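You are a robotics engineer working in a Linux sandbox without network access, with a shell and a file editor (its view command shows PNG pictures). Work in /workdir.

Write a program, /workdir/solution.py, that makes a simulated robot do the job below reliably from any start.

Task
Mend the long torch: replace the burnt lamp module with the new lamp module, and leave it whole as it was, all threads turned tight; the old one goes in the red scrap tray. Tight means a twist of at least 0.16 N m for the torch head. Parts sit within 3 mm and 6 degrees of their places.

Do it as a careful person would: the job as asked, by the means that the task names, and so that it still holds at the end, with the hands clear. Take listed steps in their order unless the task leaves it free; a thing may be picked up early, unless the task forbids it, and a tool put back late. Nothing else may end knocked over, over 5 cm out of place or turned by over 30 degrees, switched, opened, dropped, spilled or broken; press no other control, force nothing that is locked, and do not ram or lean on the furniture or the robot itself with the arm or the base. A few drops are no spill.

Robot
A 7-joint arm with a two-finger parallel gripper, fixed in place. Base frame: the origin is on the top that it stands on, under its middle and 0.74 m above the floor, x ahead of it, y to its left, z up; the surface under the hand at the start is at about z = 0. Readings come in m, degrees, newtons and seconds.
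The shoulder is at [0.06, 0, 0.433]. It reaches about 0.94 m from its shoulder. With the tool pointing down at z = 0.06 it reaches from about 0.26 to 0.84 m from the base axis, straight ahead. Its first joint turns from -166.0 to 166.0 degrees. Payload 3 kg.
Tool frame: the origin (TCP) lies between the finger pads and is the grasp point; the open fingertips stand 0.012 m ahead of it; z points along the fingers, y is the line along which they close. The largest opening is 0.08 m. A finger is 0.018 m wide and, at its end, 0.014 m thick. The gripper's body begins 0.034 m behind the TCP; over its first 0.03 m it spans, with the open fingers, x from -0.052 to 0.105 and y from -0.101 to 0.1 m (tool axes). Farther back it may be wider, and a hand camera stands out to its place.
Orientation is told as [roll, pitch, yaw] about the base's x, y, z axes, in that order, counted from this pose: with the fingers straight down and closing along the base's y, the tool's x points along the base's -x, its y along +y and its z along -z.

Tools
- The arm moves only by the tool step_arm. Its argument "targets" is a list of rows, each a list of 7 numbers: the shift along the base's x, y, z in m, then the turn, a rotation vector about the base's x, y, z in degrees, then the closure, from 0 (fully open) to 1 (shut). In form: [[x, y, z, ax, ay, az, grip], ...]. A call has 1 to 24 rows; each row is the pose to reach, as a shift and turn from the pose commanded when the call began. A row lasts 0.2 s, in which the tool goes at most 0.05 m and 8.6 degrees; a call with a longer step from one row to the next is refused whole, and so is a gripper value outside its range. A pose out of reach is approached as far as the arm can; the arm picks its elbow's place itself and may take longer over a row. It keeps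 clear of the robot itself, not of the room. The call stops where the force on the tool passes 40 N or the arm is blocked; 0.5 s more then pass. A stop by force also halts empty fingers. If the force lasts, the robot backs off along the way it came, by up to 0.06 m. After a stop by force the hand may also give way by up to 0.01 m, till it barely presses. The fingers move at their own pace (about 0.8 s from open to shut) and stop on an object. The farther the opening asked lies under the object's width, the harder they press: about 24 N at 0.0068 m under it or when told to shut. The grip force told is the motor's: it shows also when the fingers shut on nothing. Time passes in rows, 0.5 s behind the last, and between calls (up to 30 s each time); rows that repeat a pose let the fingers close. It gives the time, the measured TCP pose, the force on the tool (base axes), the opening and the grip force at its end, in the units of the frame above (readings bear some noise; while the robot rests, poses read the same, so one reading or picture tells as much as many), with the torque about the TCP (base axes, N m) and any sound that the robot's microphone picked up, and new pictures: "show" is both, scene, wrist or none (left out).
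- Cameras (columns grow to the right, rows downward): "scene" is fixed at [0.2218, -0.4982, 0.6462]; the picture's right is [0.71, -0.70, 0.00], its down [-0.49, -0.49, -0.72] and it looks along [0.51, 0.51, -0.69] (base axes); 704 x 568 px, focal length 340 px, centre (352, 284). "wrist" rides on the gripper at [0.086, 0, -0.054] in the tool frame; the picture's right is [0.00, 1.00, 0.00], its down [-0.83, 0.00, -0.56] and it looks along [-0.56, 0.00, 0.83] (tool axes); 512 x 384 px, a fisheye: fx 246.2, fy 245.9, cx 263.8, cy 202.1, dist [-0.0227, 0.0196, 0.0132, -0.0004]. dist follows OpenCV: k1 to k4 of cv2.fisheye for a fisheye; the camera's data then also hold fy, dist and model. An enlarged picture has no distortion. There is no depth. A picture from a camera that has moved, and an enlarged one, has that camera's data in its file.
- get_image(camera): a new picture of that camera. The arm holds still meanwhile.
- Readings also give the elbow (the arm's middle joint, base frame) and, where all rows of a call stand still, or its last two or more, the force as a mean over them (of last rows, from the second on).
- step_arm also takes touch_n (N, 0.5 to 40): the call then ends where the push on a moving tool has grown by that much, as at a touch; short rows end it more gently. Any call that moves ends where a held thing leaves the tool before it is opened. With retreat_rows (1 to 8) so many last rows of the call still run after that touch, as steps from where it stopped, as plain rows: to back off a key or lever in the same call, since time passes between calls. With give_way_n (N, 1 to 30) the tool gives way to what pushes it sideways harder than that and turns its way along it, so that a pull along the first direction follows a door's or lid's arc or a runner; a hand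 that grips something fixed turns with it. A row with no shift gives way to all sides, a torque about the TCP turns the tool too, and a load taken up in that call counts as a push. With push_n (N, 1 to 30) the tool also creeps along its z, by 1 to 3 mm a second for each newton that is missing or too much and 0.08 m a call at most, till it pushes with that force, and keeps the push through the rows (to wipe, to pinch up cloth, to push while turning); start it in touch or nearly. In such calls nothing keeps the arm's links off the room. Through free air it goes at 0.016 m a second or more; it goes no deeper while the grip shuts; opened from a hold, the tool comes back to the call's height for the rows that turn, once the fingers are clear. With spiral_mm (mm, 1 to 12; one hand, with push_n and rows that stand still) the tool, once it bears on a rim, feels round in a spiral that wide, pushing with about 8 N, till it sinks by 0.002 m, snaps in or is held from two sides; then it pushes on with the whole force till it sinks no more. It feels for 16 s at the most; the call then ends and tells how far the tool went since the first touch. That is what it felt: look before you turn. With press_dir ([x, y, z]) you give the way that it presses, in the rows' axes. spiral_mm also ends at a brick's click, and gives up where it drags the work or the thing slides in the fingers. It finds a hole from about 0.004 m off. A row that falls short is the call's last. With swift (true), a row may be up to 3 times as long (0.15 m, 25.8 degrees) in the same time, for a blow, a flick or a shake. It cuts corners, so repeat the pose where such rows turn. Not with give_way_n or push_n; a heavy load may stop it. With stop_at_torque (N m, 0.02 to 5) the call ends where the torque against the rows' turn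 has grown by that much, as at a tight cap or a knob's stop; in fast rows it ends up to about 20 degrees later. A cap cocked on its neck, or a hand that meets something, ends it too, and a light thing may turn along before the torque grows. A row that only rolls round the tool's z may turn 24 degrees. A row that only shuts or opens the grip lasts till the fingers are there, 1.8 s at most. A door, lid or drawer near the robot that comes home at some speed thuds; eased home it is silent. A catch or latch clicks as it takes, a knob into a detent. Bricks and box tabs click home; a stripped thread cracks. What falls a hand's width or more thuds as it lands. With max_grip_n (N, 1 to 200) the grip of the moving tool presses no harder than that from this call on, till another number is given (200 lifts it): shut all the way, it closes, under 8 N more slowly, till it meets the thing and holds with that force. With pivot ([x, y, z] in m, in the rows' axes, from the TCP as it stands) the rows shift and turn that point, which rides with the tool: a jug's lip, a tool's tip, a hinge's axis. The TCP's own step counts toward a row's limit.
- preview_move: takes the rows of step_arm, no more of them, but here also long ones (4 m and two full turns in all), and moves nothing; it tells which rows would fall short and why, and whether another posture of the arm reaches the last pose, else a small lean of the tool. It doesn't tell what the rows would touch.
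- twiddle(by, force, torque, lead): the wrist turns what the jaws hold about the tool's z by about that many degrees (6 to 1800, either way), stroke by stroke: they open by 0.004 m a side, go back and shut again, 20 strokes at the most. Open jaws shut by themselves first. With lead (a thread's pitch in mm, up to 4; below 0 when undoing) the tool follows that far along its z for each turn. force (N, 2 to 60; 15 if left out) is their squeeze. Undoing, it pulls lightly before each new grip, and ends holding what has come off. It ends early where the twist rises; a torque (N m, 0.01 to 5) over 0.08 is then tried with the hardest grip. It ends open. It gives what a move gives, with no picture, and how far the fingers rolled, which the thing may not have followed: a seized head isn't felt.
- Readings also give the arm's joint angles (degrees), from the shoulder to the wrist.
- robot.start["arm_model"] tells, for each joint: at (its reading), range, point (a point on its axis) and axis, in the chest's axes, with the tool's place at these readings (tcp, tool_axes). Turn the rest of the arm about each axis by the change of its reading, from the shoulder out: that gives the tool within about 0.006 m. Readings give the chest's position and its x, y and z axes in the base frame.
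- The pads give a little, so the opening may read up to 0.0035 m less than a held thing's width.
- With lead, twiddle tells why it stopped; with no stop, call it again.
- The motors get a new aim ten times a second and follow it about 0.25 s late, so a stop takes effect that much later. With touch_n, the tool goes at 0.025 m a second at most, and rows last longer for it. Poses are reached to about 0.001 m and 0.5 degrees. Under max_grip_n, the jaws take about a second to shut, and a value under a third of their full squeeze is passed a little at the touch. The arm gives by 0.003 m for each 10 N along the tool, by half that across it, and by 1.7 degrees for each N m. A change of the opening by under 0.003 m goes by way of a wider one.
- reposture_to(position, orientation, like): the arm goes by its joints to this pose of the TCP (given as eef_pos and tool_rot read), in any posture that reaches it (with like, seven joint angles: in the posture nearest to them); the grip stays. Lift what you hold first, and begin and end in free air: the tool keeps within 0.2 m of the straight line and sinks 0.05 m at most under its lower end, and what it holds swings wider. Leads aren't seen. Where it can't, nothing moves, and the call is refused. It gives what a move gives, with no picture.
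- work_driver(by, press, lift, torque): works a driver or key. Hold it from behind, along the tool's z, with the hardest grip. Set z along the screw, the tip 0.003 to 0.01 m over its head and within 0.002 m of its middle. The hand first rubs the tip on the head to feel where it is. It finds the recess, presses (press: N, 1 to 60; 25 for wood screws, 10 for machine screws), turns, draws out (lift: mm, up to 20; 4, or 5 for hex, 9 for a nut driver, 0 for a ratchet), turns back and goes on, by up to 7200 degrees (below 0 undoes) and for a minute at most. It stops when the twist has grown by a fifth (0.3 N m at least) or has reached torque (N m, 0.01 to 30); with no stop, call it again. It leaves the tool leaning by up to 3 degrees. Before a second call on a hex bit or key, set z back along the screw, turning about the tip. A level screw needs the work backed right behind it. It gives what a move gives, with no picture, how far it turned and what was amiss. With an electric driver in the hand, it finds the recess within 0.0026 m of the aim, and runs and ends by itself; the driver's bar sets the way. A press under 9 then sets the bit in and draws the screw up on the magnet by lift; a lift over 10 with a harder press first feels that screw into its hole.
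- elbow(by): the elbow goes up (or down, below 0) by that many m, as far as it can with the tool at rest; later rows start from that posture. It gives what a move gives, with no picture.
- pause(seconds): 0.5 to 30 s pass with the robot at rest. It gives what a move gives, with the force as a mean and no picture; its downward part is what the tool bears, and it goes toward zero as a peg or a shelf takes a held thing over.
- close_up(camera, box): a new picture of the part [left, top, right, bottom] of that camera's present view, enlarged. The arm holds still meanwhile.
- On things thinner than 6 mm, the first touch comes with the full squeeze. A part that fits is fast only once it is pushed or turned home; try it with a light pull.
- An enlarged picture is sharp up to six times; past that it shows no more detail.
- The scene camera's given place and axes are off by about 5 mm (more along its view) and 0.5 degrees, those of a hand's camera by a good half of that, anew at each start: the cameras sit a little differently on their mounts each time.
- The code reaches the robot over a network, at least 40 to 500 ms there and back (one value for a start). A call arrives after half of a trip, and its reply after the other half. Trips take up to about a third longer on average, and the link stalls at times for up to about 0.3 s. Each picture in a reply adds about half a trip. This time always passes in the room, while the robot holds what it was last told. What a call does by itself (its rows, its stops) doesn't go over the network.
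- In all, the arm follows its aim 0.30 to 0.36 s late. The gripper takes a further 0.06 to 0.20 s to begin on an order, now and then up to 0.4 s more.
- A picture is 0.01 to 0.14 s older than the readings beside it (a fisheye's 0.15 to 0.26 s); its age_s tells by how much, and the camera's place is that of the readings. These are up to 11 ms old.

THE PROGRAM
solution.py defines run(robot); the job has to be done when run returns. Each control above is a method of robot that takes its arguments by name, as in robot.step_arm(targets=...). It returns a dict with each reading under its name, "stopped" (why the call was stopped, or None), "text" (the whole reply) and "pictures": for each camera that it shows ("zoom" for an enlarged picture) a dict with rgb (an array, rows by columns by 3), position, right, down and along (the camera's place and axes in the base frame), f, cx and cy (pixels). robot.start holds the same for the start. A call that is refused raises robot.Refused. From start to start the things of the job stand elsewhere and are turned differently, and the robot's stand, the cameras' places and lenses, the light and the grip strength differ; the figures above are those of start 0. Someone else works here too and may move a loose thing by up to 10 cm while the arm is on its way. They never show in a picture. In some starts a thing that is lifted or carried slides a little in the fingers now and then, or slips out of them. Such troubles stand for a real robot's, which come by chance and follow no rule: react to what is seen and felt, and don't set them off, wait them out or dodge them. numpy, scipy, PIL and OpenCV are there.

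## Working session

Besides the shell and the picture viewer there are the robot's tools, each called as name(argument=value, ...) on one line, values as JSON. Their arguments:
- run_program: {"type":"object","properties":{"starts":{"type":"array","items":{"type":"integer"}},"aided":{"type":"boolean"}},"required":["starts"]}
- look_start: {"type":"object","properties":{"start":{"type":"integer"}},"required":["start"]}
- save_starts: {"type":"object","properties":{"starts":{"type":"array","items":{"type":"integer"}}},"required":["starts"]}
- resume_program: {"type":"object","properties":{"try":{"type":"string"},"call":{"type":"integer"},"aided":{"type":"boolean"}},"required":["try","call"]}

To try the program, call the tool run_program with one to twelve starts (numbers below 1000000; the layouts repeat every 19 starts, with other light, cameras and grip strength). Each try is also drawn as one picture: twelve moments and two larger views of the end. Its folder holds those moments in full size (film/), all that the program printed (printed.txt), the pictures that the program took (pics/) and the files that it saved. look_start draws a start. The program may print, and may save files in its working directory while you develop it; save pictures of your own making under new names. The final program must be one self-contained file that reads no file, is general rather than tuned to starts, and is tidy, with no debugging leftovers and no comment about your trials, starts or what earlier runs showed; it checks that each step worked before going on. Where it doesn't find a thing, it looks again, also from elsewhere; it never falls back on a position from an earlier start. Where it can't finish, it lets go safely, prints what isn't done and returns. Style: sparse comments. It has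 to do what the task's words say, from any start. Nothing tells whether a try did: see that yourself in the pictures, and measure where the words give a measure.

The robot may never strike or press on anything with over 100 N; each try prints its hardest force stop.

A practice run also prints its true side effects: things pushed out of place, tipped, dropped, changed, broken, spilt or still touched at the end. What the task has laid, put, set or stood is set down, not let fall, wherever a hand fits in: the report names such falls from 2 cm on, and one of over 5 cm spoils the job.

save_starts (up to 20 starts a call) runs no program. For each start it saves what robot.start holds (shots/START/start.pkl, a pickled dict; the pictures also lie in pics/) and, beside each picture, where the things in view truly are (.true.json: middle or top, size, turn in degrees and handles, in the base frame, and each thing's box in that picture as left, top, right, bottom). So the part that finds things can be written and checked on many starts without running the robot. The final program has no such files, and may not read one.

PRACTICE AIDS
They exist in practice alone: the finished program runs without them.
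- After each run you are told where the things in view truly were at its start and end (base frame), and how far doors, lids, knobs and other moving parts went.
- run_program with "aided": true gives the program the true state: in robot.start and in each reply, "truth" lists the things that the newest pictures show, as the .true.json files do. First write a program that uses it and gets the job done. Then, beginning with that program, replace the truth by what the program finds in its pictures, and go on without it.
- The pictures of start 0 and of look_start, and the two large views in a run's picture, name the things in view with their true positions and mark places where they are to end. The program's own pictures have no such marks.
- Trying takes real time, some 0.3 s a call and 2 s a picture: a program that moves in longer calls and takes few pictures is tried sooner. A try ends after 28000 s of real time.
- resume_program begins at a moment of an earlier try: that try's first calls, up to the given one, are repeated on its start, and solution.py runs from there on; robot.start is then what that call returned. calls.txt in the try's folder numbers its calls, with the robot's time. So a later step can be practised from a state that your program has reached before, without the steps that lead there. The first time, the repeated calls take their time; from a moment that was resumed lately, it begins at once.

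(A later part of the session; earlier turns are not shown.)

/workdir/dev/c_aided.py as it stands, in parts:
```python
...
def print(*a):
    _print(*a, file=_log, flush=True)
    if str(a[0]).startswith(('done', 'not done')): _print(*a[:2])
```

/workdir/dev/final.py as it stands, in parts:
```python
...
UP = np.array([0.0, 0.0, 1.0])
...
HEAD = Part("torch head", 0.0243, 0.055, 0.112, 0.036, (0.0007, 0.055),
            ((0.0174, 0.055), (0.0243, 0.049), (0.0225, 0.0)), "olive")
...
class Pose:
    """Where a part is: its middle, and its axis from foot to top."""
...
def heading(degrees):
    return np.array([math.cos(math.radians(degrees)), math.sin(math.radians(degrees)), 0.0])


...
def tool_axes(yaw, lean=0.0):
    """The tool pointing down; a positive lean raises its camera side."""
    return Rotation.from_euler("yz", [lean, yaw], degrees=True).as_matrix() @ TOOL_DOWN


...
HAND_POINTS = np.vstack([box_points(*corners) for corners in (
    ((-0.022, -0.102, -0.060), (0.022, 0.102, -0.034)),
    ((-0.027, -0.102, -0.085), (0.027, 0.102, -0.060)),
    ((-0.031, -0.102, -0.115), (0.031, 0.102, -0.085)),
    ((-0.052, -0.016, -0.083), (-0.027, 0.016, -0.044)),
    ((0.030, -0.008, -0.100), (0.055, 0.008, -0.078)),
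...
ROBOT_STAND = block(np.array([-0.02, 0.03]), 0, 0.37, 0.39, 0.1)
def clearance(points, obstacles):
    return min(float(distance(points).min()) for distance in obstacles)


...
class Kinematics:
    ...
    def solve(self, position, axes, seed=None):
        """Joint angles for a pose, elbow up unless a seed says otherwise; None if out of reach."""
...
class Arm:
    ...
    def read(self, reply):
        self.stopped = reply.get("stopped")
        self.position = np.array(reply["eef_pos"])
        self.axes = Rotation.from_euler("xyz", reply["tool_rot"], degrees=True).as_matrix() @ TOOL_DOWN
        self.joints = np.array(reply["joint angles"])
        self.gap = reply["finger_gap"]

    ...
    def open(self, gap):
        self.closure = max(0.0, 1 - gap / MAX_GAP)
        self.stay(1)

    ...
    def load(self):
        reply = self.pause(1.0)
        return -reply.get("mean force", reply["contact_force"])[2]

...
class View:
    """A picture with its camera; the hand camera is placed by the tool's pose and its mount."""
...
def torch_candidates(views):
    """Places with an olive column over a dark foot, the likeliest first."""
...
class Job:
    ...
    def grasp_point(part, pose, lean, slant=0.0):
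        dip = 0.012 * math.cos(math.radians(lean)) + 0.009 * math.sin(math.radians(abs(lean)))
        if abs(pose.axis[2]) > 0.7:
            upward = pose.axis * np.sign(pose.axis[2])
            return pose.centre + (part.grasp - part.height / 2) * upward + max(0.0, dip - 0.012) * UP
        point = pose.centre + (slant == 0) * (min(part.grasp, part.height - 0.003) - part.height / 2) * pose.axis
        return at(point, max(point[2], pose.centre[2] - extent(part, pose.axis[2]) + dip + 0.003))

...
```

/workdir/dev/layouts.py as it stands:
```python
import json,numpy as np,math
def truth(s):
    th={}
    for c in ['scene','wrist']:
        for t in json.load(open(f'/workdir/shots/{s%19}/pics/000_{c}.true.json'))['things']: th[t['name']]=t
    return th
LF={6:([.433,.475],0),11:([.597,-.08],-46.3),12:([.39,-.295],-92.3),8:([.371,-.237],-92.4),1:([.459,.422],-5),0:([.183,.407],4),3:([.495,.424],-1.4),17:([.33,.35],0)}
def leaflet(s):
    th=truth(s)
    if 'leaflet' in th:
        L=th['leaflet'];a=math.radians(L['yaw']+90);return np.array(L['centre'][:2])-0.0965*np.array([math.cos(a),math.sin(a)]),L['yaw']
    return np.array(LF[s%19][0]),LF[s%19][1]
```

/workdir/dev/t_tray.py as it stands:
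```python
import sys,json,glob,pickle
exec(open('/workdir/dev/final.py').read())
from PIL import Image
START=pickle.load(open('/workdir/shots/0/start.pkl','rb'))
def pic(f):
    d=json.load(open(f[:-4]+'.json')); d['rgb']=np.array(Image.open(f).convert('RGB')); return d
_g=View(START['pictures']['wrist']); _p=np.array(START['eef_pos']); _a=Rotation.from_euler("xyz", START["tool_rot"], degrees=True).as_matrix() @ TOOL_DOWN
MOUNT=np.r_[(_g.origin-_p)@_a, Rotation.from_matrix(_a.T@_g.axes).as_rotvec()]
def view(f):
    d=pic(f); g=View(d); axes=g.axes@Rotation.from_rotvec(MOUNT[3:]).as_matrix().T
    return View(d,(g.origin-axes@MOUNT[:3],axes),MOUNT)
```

View /workdir/v/s.png

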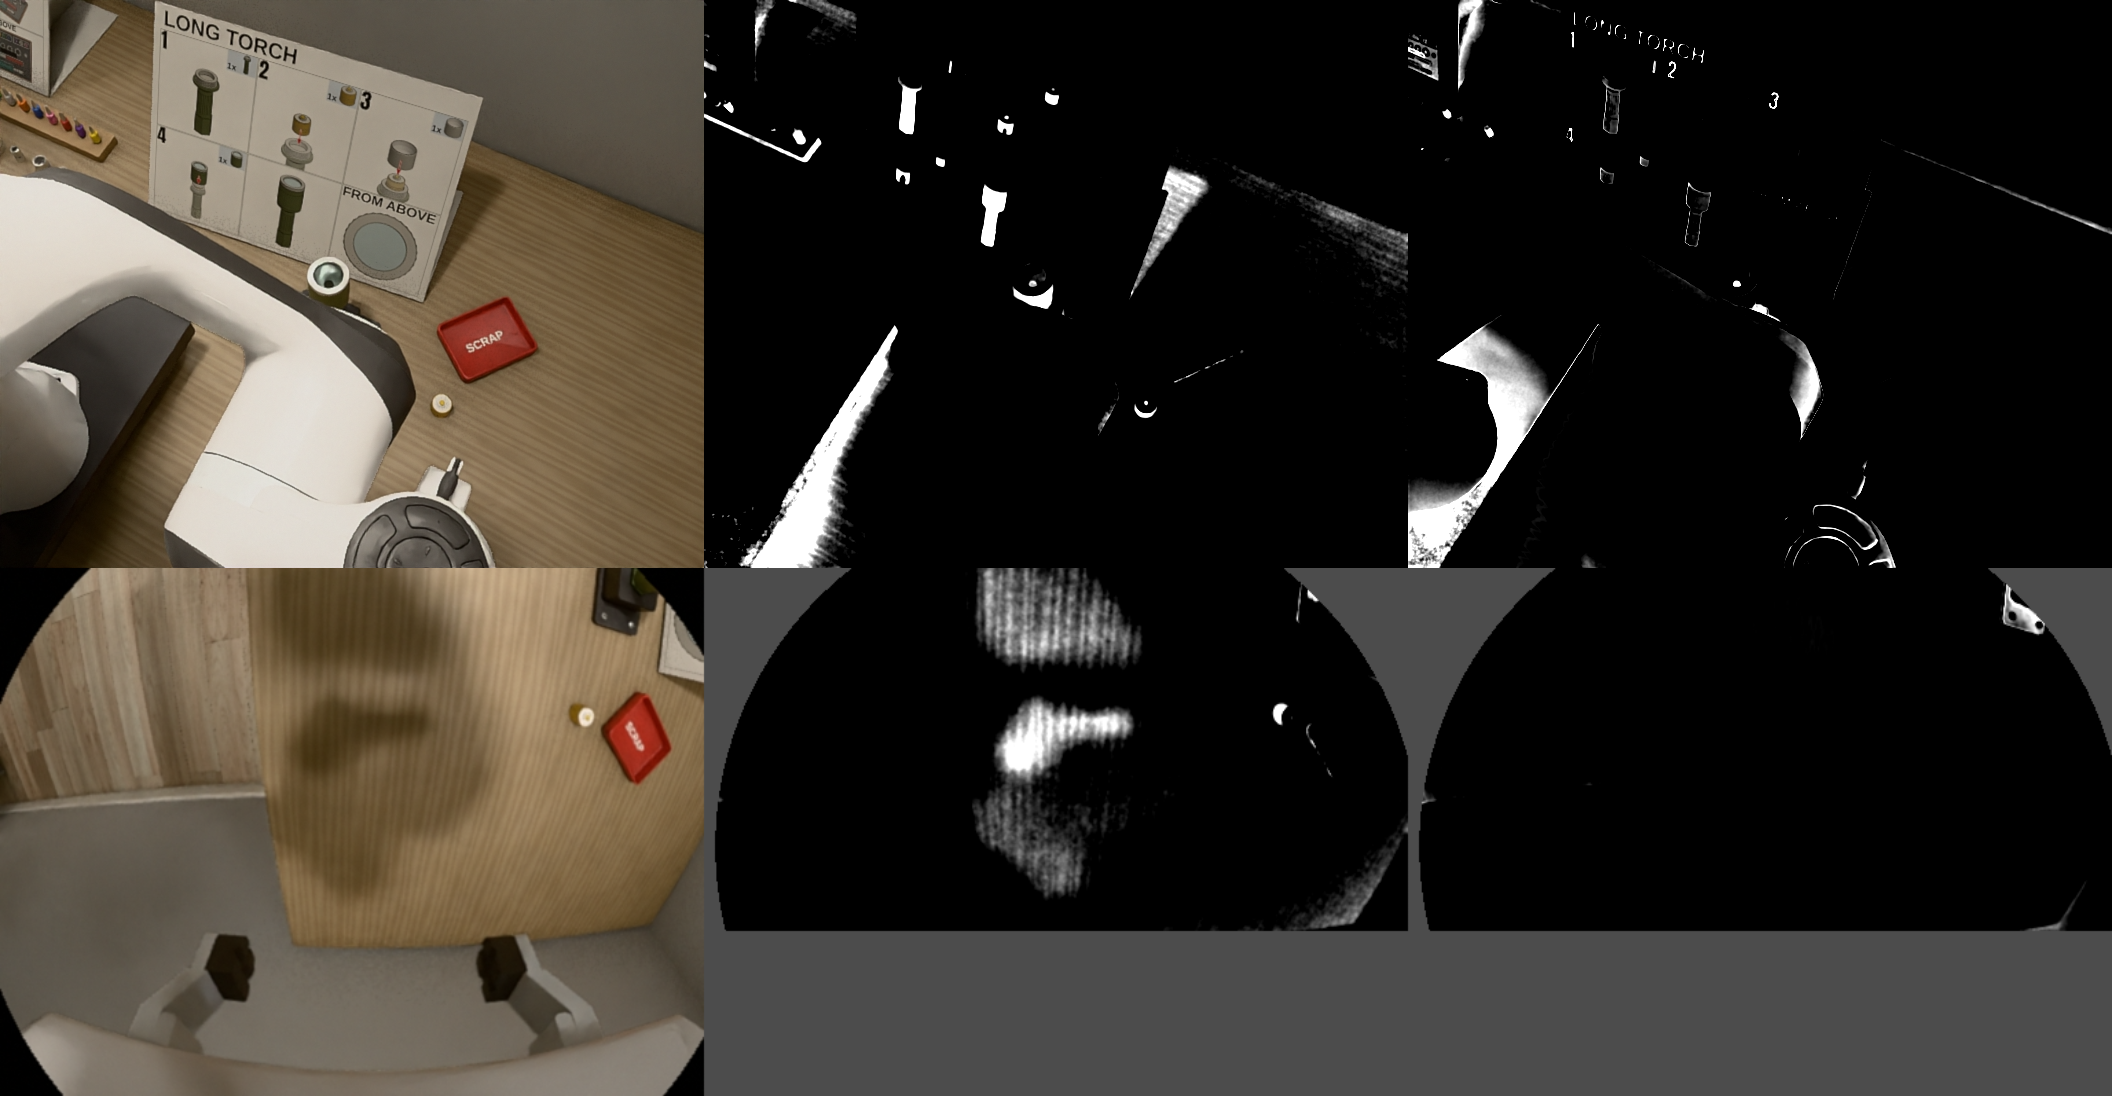

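View /workdir/runs/027_start4009/film.png

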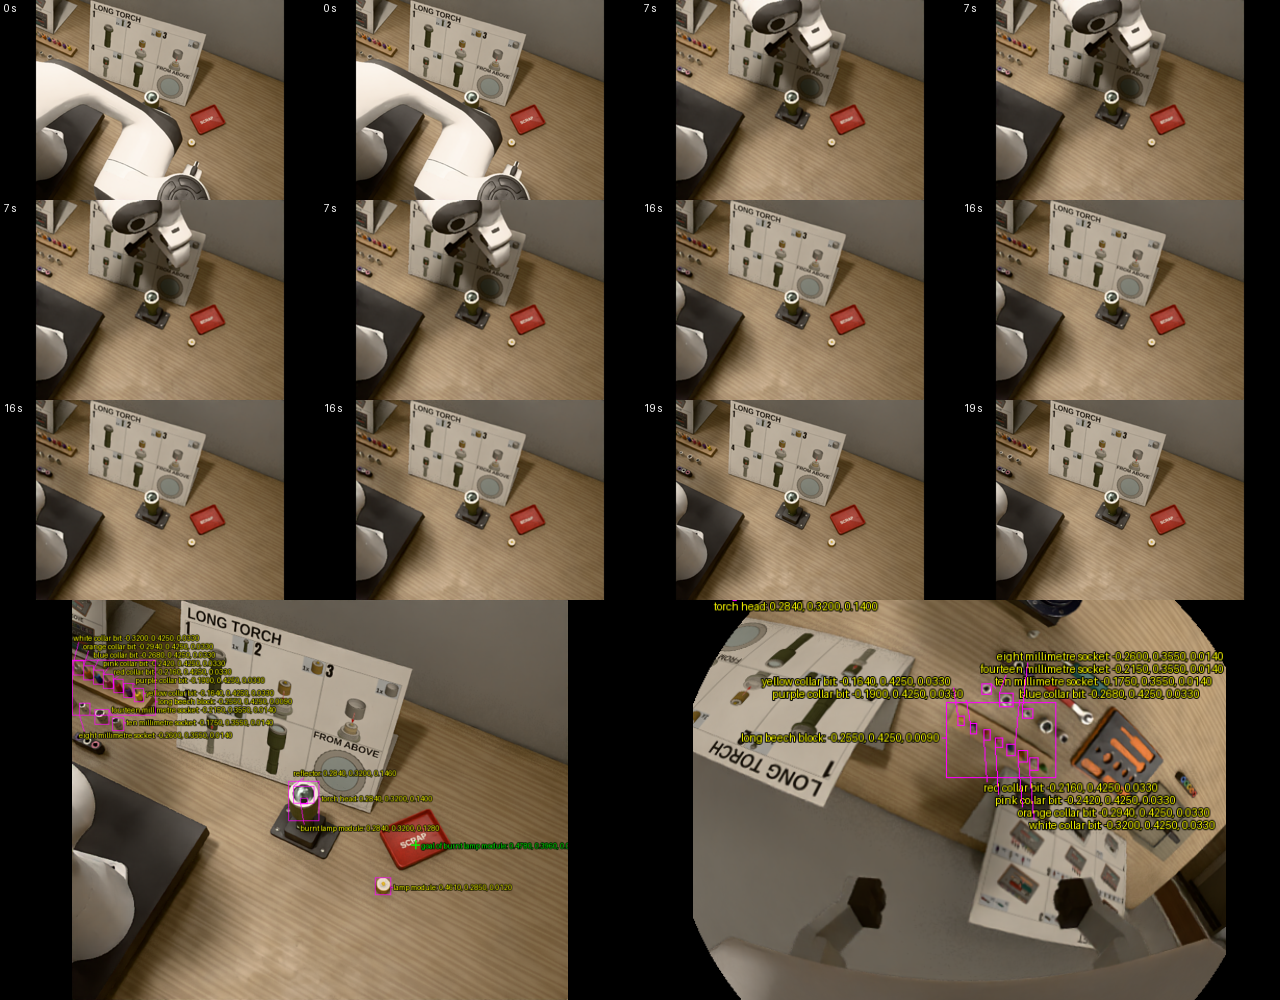

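save_starts(starts=[4009,4011])

```text
shots/4009: start.pkl, pics/000_scene.true.json, pics/000_wrist.true.json
shots/4011: start.pkl, pics/000_scene.true.json, pics/000_wrist.true.json
```

```bash
cd /workdir && cat > dev/t_first.py <<'E'
exec(open('/workdir/dev/t_tray.py').read()); exec(open('/workdir/dev/layouts.py').read())
import multiprocessing as mp, os
cv2.setNumThreads(1)
def one(a):
    s,R=a
    vs=[View(pic(R+'/pics/000_scene.png')),view(R+'/pics/000_wrist.png')]
    T=np.array(truth(s)['torch head']['centre'][:2]); c=torch_candidates(vs)
    o,d=vs[0].origin,vs[0].axes[:,2]; aim=(o-d*o[2]/d[2])[:2]
    right=[v for xy,v in c if np.linalg.norm(xy-T)<0.06]; wrong=[(v,xy) for xy,v in c if np.linalg.norm(xy-T)>=0.06]
    return s,max(right,default=0),max(wrong,key=lambda w:w[0],default=(0,None)),np.linalg.norm(aim-T),np.linalg.norm(vs[1].tool[0][:2]-T)
R={int(r.split('start')[1]):r for r in sorted(glob.glob('/workdir/runs/0*_start*'),reverse=True) if os.path.exists(r+'/pics/000_scene.png') and 'resume' not in r}
R={s:r for s,r in R.items() if open(r+'/calls.txt').readline().startswith('1 ')}
R.update({s:f'/workdir/shots/{s}' for s in range(19)})
with mp.Pool(2) as p: O=p.map(one,sorted(R.items()))
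print(len(O),'aim',np.percentile([o[3] for o in O],[0,50,100]).round(2),'hand',np.percentile([o[4] for o in O],[0,50,100]).round(2))
print('true',np.percentile([o[1] for o in O],[0,5,25,50,100]).round(2),'false',np.percentile([o[2][0] for o in O],[0,50,95,100]).round(2))
for o in O:
    if o[1]<o[2][0]+0.12: print(o)
E
python3 dev/t_first.py
cat > /tmp/t.py <<'E'
exec(open('/workdir/dev/t_common.py').read()); exec(open('/workdir/dev/layouts.py').read())
K=Kinematics(pickle.load(open('/workdir/shots/4011/start.pkl','rb'))); print(K.shoulder,K.limits)
for d in (36,-144):
  pose=Pose(np.array([0.255,-0.022,0.0243]),heading(d))
  for end in (0,180):
    for lean in (-25,-18,-10,0,10,20,30,45):
        p=Job.grasp_point(HEAD,pose,lean); a=tool_axes(d+end,lean); q=K.solve(p,a); q2=K.solve(p+0.14*UP,a)
        hand=p+HAND_POINTS@a.T
        print(d,end,lean,'body',np.linalg.norm((hand-K.shoulder)[:,:2],axis=1).min().round(3),'stand',round(clearance(hand,[ROBOT_STAND]),3),None if q is None else q.round(),q2 is not None)
  break
E
python3 /tmp/t.py
```

```text
[ 6.010e-02 -2.400e-05  4.331e-01] [[-164.  164.]
 [ -99.   99.]
 [-164.  164.]
 [   6.  174.]
 [-164.  164.]
 [ -33.  179.]
 [-209.  119.]]
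36 0 -25 body 0.082 stand -0.02 None False
36 0 -18 body 0.093 stand -0.016 None False
36 0 -10 body 0.107 stand -0.01 None False
36 0 0 body 0.125 stand 0.0 None False
36 0 10 body 0.129 stand 0.008 [ 17.  44. -15. 169. -14. -23. -19.] False
36 0 20 body 0.135 stand 0.02 [ 23.  40. -21. 165. -29.  -7.  -2.] False
36 0 30 body 0.143 stand 0.035 [ 18.  38. -15. 160. -34.  11.   3.] False
36 0 45 body 0.161 stand 0.044 [ 14.  40.  -7. 151. -29.  33.   2.] True
36 180 -25 body 0.151 stand 0.032 [  21.   39.  -19.  162.  -34.    3. -178.] False
36 180 -18 body 0.146 stand 0.028 [  23.   41.  -21.  166.  -26.  -10. -185.] False
36 180 -10 body 0.14 stand 0.024 [  17.   44.  -15.  169.  -14.  -23. -199.] False
36 180 0 body 0.125 stand 0.015 None False
36 180 10 body 0.101 stand 0.003 None False
36 180 20 body 0.079 stand -0.006 None False
36 180 30 body 0.062 stand -0.018 None False
36 180 45 body 0.045 stand -0.03 None FalseTraceback (most recent call last):
  File "/workdir/dev/t_first.py", line 12, in <module>
    R={s:r for s,r in R.items() if open(r+'/calls.txt').readline().startswith('1 ')}
                                   ~~~~^^^^^^^^^^^^^^^^
FileNotFoundError: [Errno 2] No such file or directory: '/workdir/runs/007_start11/calls.txt'
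```

```bash
cd /workdir; ls dev; wc -l dev/*.py solution.py; cat dev/t_first.py
```

```text
a_core.py
b2_find.py
b_view.py
base.py
build.sh
c_aided.py
cam.py
d_job.py
ed.py
final.py
final_014.py
final_025.py
final_027.py
helds.pkl
kin.py
layouts.py
locates.pkl
m011.pkl
mont.py
mounts.pkl
old
probe.py
sh2.py
sh3.py
sh4.py
shots.py
t_115.py
t_aud.py
t_bare.py
t_blob.py
t_cal.py
t_cal2.py
t_cmp.py
t_col.py
t_common.py
t_e.py
t_first.py
t_fit.py
t_g.py
t_gr.py
t_h.py
t_h2.py
t_hs.py
t_look.py
t_ly.py
t_mc.py
t_mo.py
t_n.py
t_or.py
t_or2.py
t_or3.py
t_p51.py
t_pc.py
t_plan.py
t_prof.py
t_rel.py
t_set.py
t_surv.py
t_torch.py
t_tray.py
t_w.py
t_wall.py
t_wl.py
v014
v025
v027
z_dev.py
   338 dev/a_core.py
   364 dev/b2_find.py
   162 dev/b_view.py
    37 dev/base.py
   121 dev/c_aided.py
    25 dev/cam.py
   679 dev/d_job.py
     5 dev/ed.py
  1543 dev/final.py
  1486 dev/final_014.py
  1534 dev/final_025.py
  1543 dev/final_027.py
    16 dev/kin.py
    12 dev/layouts.py
    13 dev/mont.py
    14 dev/probe.py
    23 dev/sh2.py
     6 dev/sh3.py
    11 dev/sh4.py
    16 dev/shots.py
    16 dev/t_115.py
    22 dev/t_aud.py
    17 dev/t_bare.py
    17 dev/t_blob.py
    24 dev/t_cal.py
    15 dev/t_cal2.py
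    13 dev/t_cmp.py
    19 dev/t_col.py
    18 dev/t_common.py
    12 dev/t_e.py
    18 dev/t_first.py
    22 dev/t_fit.py
    18 dev/t_g.py
    22 dev/t_gr.py
    14 dev/t_h.py
    11 dev/t_h2.py
    23 dev/t_hs.py
     9 dev/t_look.py
    17 dev/t_ly.py
    17 dev/t_mc.py
    30 dev/t_mo.py
    33 dev/t_n.py
    24 dev/t_or.py
    11 dev/t_or2.py
    18 dev/t_or3.py
    16 dev/t_p51.py
    21 dev/t_pc.py
    20 dev/t_plan.py
    29 dev/t_prof.py
     7 dev/t_rel.py
    15 dev/t_set.py
     7 dev/t_surv.py
    12 dev/t_torch.py
    11 dev/t_tray.py
    15 dev/t_w.py
     4 dev/t_wall.py
    19 dev/t_wl.py
   111 dev/z_dev.py
  1543 solution.py
 10238 total
exec(open('/workdir/dev/t_tray.py').read()); exec(open('/workdir/dev/layouts.py').read())
import multiprocessing as mp, os
cv2.setNumThreads(1)
def one(a):
    s,R=a
    vs=[View(pic(R+'/pics/000_scene.png')),view(R+'/pics/000_wrist.png')]
    T=np.array(truth(s)['torch head']['centre'][:2]); c=torch_candidates(vs)
    o,d=vs[0].origin,vs[0].axes[:,2]; aim=(o-d*o[2]/d[2])[:2]
    right=[v for xy,v in c if np.linalg.norm(xy-T)<0.06]; wrong=[(v,xy) for xy,v in c if np.linalg.norm(xy-T)>=0.06]
    return s,max(right,default=0),max(wrong,key=lambda w:w[0],default=(0,None)),np.linalg.norm(aim-T),np.linalg.norm(vs[1].tool[0][:2]-T)
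R={int(r.split('start')[1]):r for r in sorted(glob.glob('/workdir/runs/0*_start*'),reverse=True) if os.path.exists(r+'/pics/000_scene.png') and 'resume' not in r}
R={s:r for s,r in R.items() if open(r+'/calls.txt').readline().startswith('1 ')}
R.update({s:f'/workdir/shots/{s}' for s in range(19)})
with mp.Pool(2) as p: O=p.map(one,sorted(R.items()))
print(len(O),'aim',np.percentile([o[3] for o in O],[0,50,100]).round(2),'hand',np.percentile([o[4] for o in O],[0,50,100]).round(2))
print('true',np.percentile([o[1] for o in O],[0,5,25,50,100]).round(2),'false',np.percentile([o[2][0] for o in O],[0,50,95,100]).round(2))
for o in O:
    if o[1]<o[2][0]+0.12: print(o)
```

```bash
cd /workdir; cat dev/a_core.py
```

```text
"""Replaces the burnt lamp module of the long torch."""
import math
from dataclasses import dataclass, replace
from functools import cached_property

import cv2
import numpy as np
from scipy.optimize import least_squares
from scipy.spatial.transform import Rotation

UP = np.array([0.0, 0.0, 1.0])
TOOL_DOWN = np.diag([-1.0, 1.0, -1.0])
MAX_GAP = 0.08

THREAD_PITCH = 0.0015
THREAD_TURN = 1090
TIGHT_TORQUE = 0.26
GOOD_FIT = 0.39
LOOKOUT = 0.33
BODY_RADIUS = 0.18
TRAY_SIZE = (0.110, 0.085, 0.022)
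TRAY_FLOOR = 0.004
HOLDER_PLATE = (0.118, 0.069, 0.008)
LEAFLET_WIDTH, LEAFLET_RUN, LEAFLET_HEIGHT = 0.42, 0.145, 0.265


@dataclass(frozen=True)
class Part:
    """A cylinder whose foot is at seat in the torch. Its other heights count from its foot."""
    name: str
    radius: float
    height: float
    seat: float
    grasp: float
    rims: tuple  # heights of its two edges
    rings: tuple  # radius and height of other circles that show on it
    colour: str = None

    @property
    def plain(self):
        return replace(self, rings=())


NEW_LAMP = Part("new lamp module", 0.0128, 0.0228, 0.116, 0.0215, (0.0014, 0.0214),
                ((0.0115, 0.0223), (0.0035, 0.0247)), "olive")
OLD_LAMP = replace(NEW_LAMP, name="burnt lamp module", colour="dim")
REFLECTOR = Part("reflector", 0.0187, 0.028, 0.132, 0.017, (0.0006, 0.028), ((0.0175, 0.0282), (0.0142, 0.0)))
HEAD = Part("torch head", 0.0243, 0.055, 0.112, 0.036, (0.0007, 0.055),
            ((0.0174, 0.055), (0.0243, 0.049), (0.0225, 0.0)), "olive")
BEZEL = Part("bezel", 0.0242, 0.006, 0.161, 0.0, (0.0001, 0.006), ((0.0174, 0.006),))
NECK = Part("neck", 0.0194, 0.0115, 0.113, 0.0, (0.0115,), ((0.0141, 0.0115), (0.024, 0.0)))
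BELOW = {NEW_LAMP: NECK, REFLECTOR: NEW_LAMP, HEAD: REFLECTOR}


@dataclass
class Pose:
    """Where a part is: its middle, and its axis from foot to top."""
    centre: np.ndarray
    axis: np.ndarray

    @property
    def tilt(self):
        return math.degrees(math.acos(np.clip(self.axis[2], -1, 1)))

    def near(self, other):
        return np.linalg.norm(self.centre - other.centre) < 0.004 and self.axis @ other.axis > 0.99


class Failure(Exception):
    pass


def unit(v):
    return v / np.maximum(np.linalg.norm(v, axis=-1, keepdims=True), 1e-12)


def at(xy, z):
    return np.array([xy[0], xy[1], z])


def heading(degrees):
    return np.array([math.cos(math.radians(degrees)), math.sin(math.radians(degrees)), 0.0])


def bearing(v):
    return math.degrees(math.atan2(v[1], v[0]))


def wrap(degrees, middle=0.0):
    return (degrees - middle + 180) % 360 - 180 + middle


def extent(part, cosine):
    """Half of a part's size along a direction that has this cosine with its axis."""
    return part.height / 2 * abs(cosine) + part.radius * math.sqrt(max(0.0, 1 - cosine ** 2))


def rims(part, pose):
    side = unit(np.cross(pose.axis, [0.3, 0.9, 0.1]))
    angles = np.radians(np.arange(0, 360, 20))[:, None]
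    ring = part.radius * (np.cos(angles) * side + np.sin(angles) * np.cross(pose.axis, side))
    return np.vstack([pose.centre + ring + end * part.height * pose.axis for end in (-0.5, 0.5)])


def tool_axes(yaw, lean=0.0):
    """The tool pointing down; a positive lean raises its camera side."""
    return Rotation.from_euler("yz", [lean, yaw], degrees=True).as_matrix() @ TOOL_DOWN


# ---------------------------------------------------------------- room for the hand

def box_points(low, high, step=0.011):
    axes = [np.linspace(a, b, math.ceil(abs(b - a) / step) + 1) for a, b in zip(low, high)]
    points = np.stack(np.meshgrid(*axes), -1).reshape(-1, 3)
    return points[(np.isclose(points, low) | np.isclose(points, high)).any(1)]


HAND_POINTS = np.vstack([box_points(*corners) for corners in (
    ((-0.022, -0.102, -0.060), (0.022, 0.102, -0.034)),
    ((-0.027, -0.102, -0.085), (0.027, 0.102, -0.060)),
    ((-0.031, -0.102, -0.115), (0.031, 0.102, -0.085)),
    ((-0.052, -0.016, -0.083), (-0.027, 0.016, -0.044)),
    ((0.030, -0.008, -0.100), (0.055, 0.008, -0.078)),
    ((0.055, -0.008, -0.088), (0.078, 0.008, -0.068)),
    ((0.076, -0.016, -0.082), (0.108, 0.016, -0.048)),
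    ((-0.044, -0.030, -0.165), (0.044, 0.030, -0.110)),
    ((-0.035, -0.093, -0.150), (0.035, 0.044, -0.110)))])


def finger_points(gap, slack=0.0):
    """Points of the room that the fingers take, from a gap to one that is wider by some slack."""
    inner, wide = gap / 2, (gap + slack) / 2
    finger = np.vstack([box_points((-0.009, inner, -0.012), (0.009, wide + 0.015, 0.012), 0.006),
                        box_points((-0.010, wide + 0.01, -0.034), (0.010, wide + 0.027, -0.012))])
    return np.vstack([finger, finger * [1, -1, 1]])


def local(points, xy, angle):
    d, along = points[..., :2] - xy[:2], heading(angle)
    return d @ along[:2], d @ [-along[1], along[0]], points[..., 2]


def outside(*excesses):
    excess = np.stack(excesses)
    return np.linalg.norm(np.maximum(excess, 0), axis=0) + np.minimum(excess.max(0), 0)


def cylinder(pose, radius, height):
    def distance(p):
        along = (p - pose.centre) @ pose.axis
        across = np.linalg.norm(p - pose.centre - along[..., None] * pose.axis, axis=-1)
        return outside(across - radius, abs(along) - height / 2)
    return distance


def column(xy, radius, bottom, top):
    return cylinder(Pose(at(xy, (bottom + top) / 2), UP), radius, top - bottom)


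def block(xy, angle, length, width, top):
    def distance(p):
        u, v, z = local(p, xy, angle)
        return outside(abs(u) - length / 2, abs(v) - width / 2, z - top)
    return distance


def tray_walls(xy, angle):
    """The walls with a margin, for they are thin and the tray is light."""
    def distance(p):
        u, v, z = local(p, xy, angle)
        rim = outside(abs(u) - TRAY_SIZE[0] / 2, abs(v) - TRAY_SIZE[1] / 2)
        return outside(abs(rim + 0.002) - 0.006, z - TRAY_SIZE[2] - 0.003)
    return distance


def leaflet_wedge(xy, angle):
    def distance(p):
        u, v, z = local(p, xy, angle)
        face = (z * LEAFLET_RUN - v * LEAFLET_HEIGHT) / math.hypot(LEAFLET_RUN, LEAFLET_HEIGHT)
        return outside(abs(u) - LEAFLET_WIDTH / 2, np.maximum.reduce([face, z - LEAFLET_HEIGHT, v - 0.2]))
    return distance


def wall_face(xy, angle):
    return lambda p: -local(p, xy, angle)[1]


ROBOT_STAND = block(np.array([-0.02, 0.03]), 0, 0.37, 0.39, 0.1)


def clearance(points, obstacles):
    return min(float(distance(points).min()) for distance in obstacles)


# ---------------------------------------------------------------- the arm

class Kinematics:
    def __init__(self, start):
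        model = start["arm_model"]
        chest, axes = np.array(start["chest position"]), np.array(start["chest axes"])
        self.zero = np.array(model["at"])
        self.limits = np.array(model["range"])
        self.points = chest + np.array(model["point"]) @ axes
        self.axes = unit(np.array(model["axis"]) @ axes)
        self.tcp = chest + np.array(model["tcp"]) @ axes
        self.tool = (np.array(model["tool_axes"]) @ axes).T
        self.shoulder = self.points[0]

    def forward(self, q):
        turn, shift, points, axes = np.eye(3), np.zeros(3), [], []
        for point, axis, angle in zip(self.points, self.axes, np.radians(q - self.zero)):
            points.append(turn @ point + shift)
            axes.append(turn @ axis)
            step = cv2.Rodrigues(axes[-1] * angle)[0]
            turn, shift = step @ turn, step @ (shift - points[-1]) + points[-1]
        return turn @ self.tcp + shift, turn @ self.tool, np.array(points), np.array(axes)

    def solve(self, position, axes, seed=None):
        """Joint angles for a pose, elbow up unless a seed says otherwise; None if out of reach."""
        if seed is None:
            swing = bearing(position - self.shoulder)
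            yaw = bearing(axes[:, 1]) - 90
            seed = [swing, 15, 0, 135, 0, 30, wrap(swing - yaw, self.limits[6].mean())]
        q = np.array(seed, float)
        for _ in range(40):
            tcp, tool, points, joints = self.forward(q)
            error = np.r_[position - tcp, Rotation.from_matrix(axes @ tool.T).as_rotvec()]
            if np.linalg.norm(error) < 2e-4:
                inside = (q > self.limits[:, 0] + 2) & (q < self.limits[:, 1] - 2)
                return q if inside.all() else None
            jacobian = np.hstack([np.cross(joints, tcp - points), joints]).T
            step = np.degrees(jacobian.T @ np.linalg.solve(jacobian @ jacobian.T + 1e-4 * np.eye(6), error))
            q += step / max(1.0, abs(step).max() / 15)
        return None

    def wrist_clearance(self, q, obstacles):
        """The room round the wrist and the forearm, which bulges out along the sixth axis."""
        tcp, tool, points, axes = self.forward(q)
        forearm = np.linspace(points[3], points[4], 9)
        centres = np.vstack([forearm, forearm[-3:] + 0.065 * axes[5], tcp - 0.21 * tool[:, 2]])
        return min(clearance(centres, obstacles), centres[:, 2].min()) - 0.07


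class Arm:
    """Moves the tool, keeping track of the commanded pose."""

    def __init__(self, robot):
        self.robot = robot
        self.kinematics = Kinematics(robot.start)
        self.closure = 0.0
        self.read(robot.start)
        self.aim, self.aim_axes = self.position, self.axes

    def read(self, reply):
        self.stopped = reply.get("stopped")
        self.position = np.array(reply["eef_pos"])
        self.axes = Rotation.from_euler("xyz", reply["tool_rot"], degrees=True).as_matrix() @ TOOL_DOWN
        self.joints = np.array(reply["joint angles"])
        self.gap = reply["finger_gap"]

    def rows(self, shifts, turns, **options):
        """Runs rows; tells whether they all ran."""
        targets = [[*map(float, shift), *map(float, turn), self.closure] for shift, turn in zip(shifts, turns)]
        reply = self.robot.step_arm(targets=targets, **options)
        self.read(reply)
        if self.stopped or "out of reach" in reply["text"] or "push_n" in options:
            self.aim, self.aim_axes = self.position, self.axes
            return False
        self.aim = self.aim + shifts[-1]
        self.aim_axes = Rotation.from_rotvec(turns[-1], degrees=True).as_matrix() @ self.aim_axes
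        return True

    def stay(self, count, **options):
        return self.rows(np.zeros((count, 3)), np.zeros((count, 3)), **options)

    def line(self, position, axes=None, step=0.025, settle=1, **options):
        axes = self.aim_axes if axes is None else axes
        while True:
            shift = position - self.aim
            turn = Rotation.from_matrix(axes @ self.aim_axes.T).as_rotvec(degrees=True)
            count = max(1, math.ceil(max(np.linalg.norm(shift) / step, np.linalg.norm(turn) / 6)))
            shares = np.minimum(np.arange(1, count + settle + 1)[:24] / count, 1)[:, None]
            if not self.rows(shares * shift, shares * turn, **options):
                return False
            if shares[-1, 0] == 1:
                return True

    def exactly(self, position, axes):
        """Goes to a pose and takes out what the arm falls short of it."""
        if not self.line(position, axes, step=0.015, settle=3):
            return False
        for _ in range(2):
            error = position - self.position
            if np.linalg.norm(error[:2]) < 0.0004:
                break
            self.line(self.aim + np.clip(error, -0.002, 0.002), settle=2)
        return True

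    def repose(self, position, axes, joints):
        angles = Rotation.from_matrix(axes @ TOOL_DOWN).as_euler("xyz", degrees=True)
        try:
            self.read(self.robot.reposture_to(position=position.tolist(), orientation=angles.tolist(),
                                              like=joints.tolist()))
        except self.robot.Refused:
            self.stopped = None
            return False
        arrived = not self.stopped and np.linalg.norm(self.position - position) < 0.005
        self.aim, self.aim_axes = (position, axes) if arrived else (self.position, self.axes)
        return arrived

    def roll(self, degrees, rise=0.0, pace=12, **options):
        """Turns about the vertical; tells whether the turn was completed."""
        count = math.ceil(abs(degrees) / pace)
        for first in range(0, count, 24):
            shares = np.arange(1, min(24, count - first) + 1)[:, None] / count
            if not self.rows(shares * UP * rise, shares * UP * degrees, **options):
                return False
        return True

    def open(self, gap):
        self.closure = max(0.0, 1 - gap / MAX_GAP)
        self.stay(1)

    def shut(self, force):
        self.closure = 1.0
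        self.stay(1, max_grip_n=force)

    def pause(self, seconds):
        reply = self.robot.pause(seconds=seconds)
        self.read(reply)
        return reply

    def load(self):
        reply = self.pause(1.0)
        return -reply.get("mean force", reply["contact_force"])[2]

    def twist(self):
        return float(np.mean([self.pause(0.5)["wrist_torque"][2] for _ in range(3)]))
```

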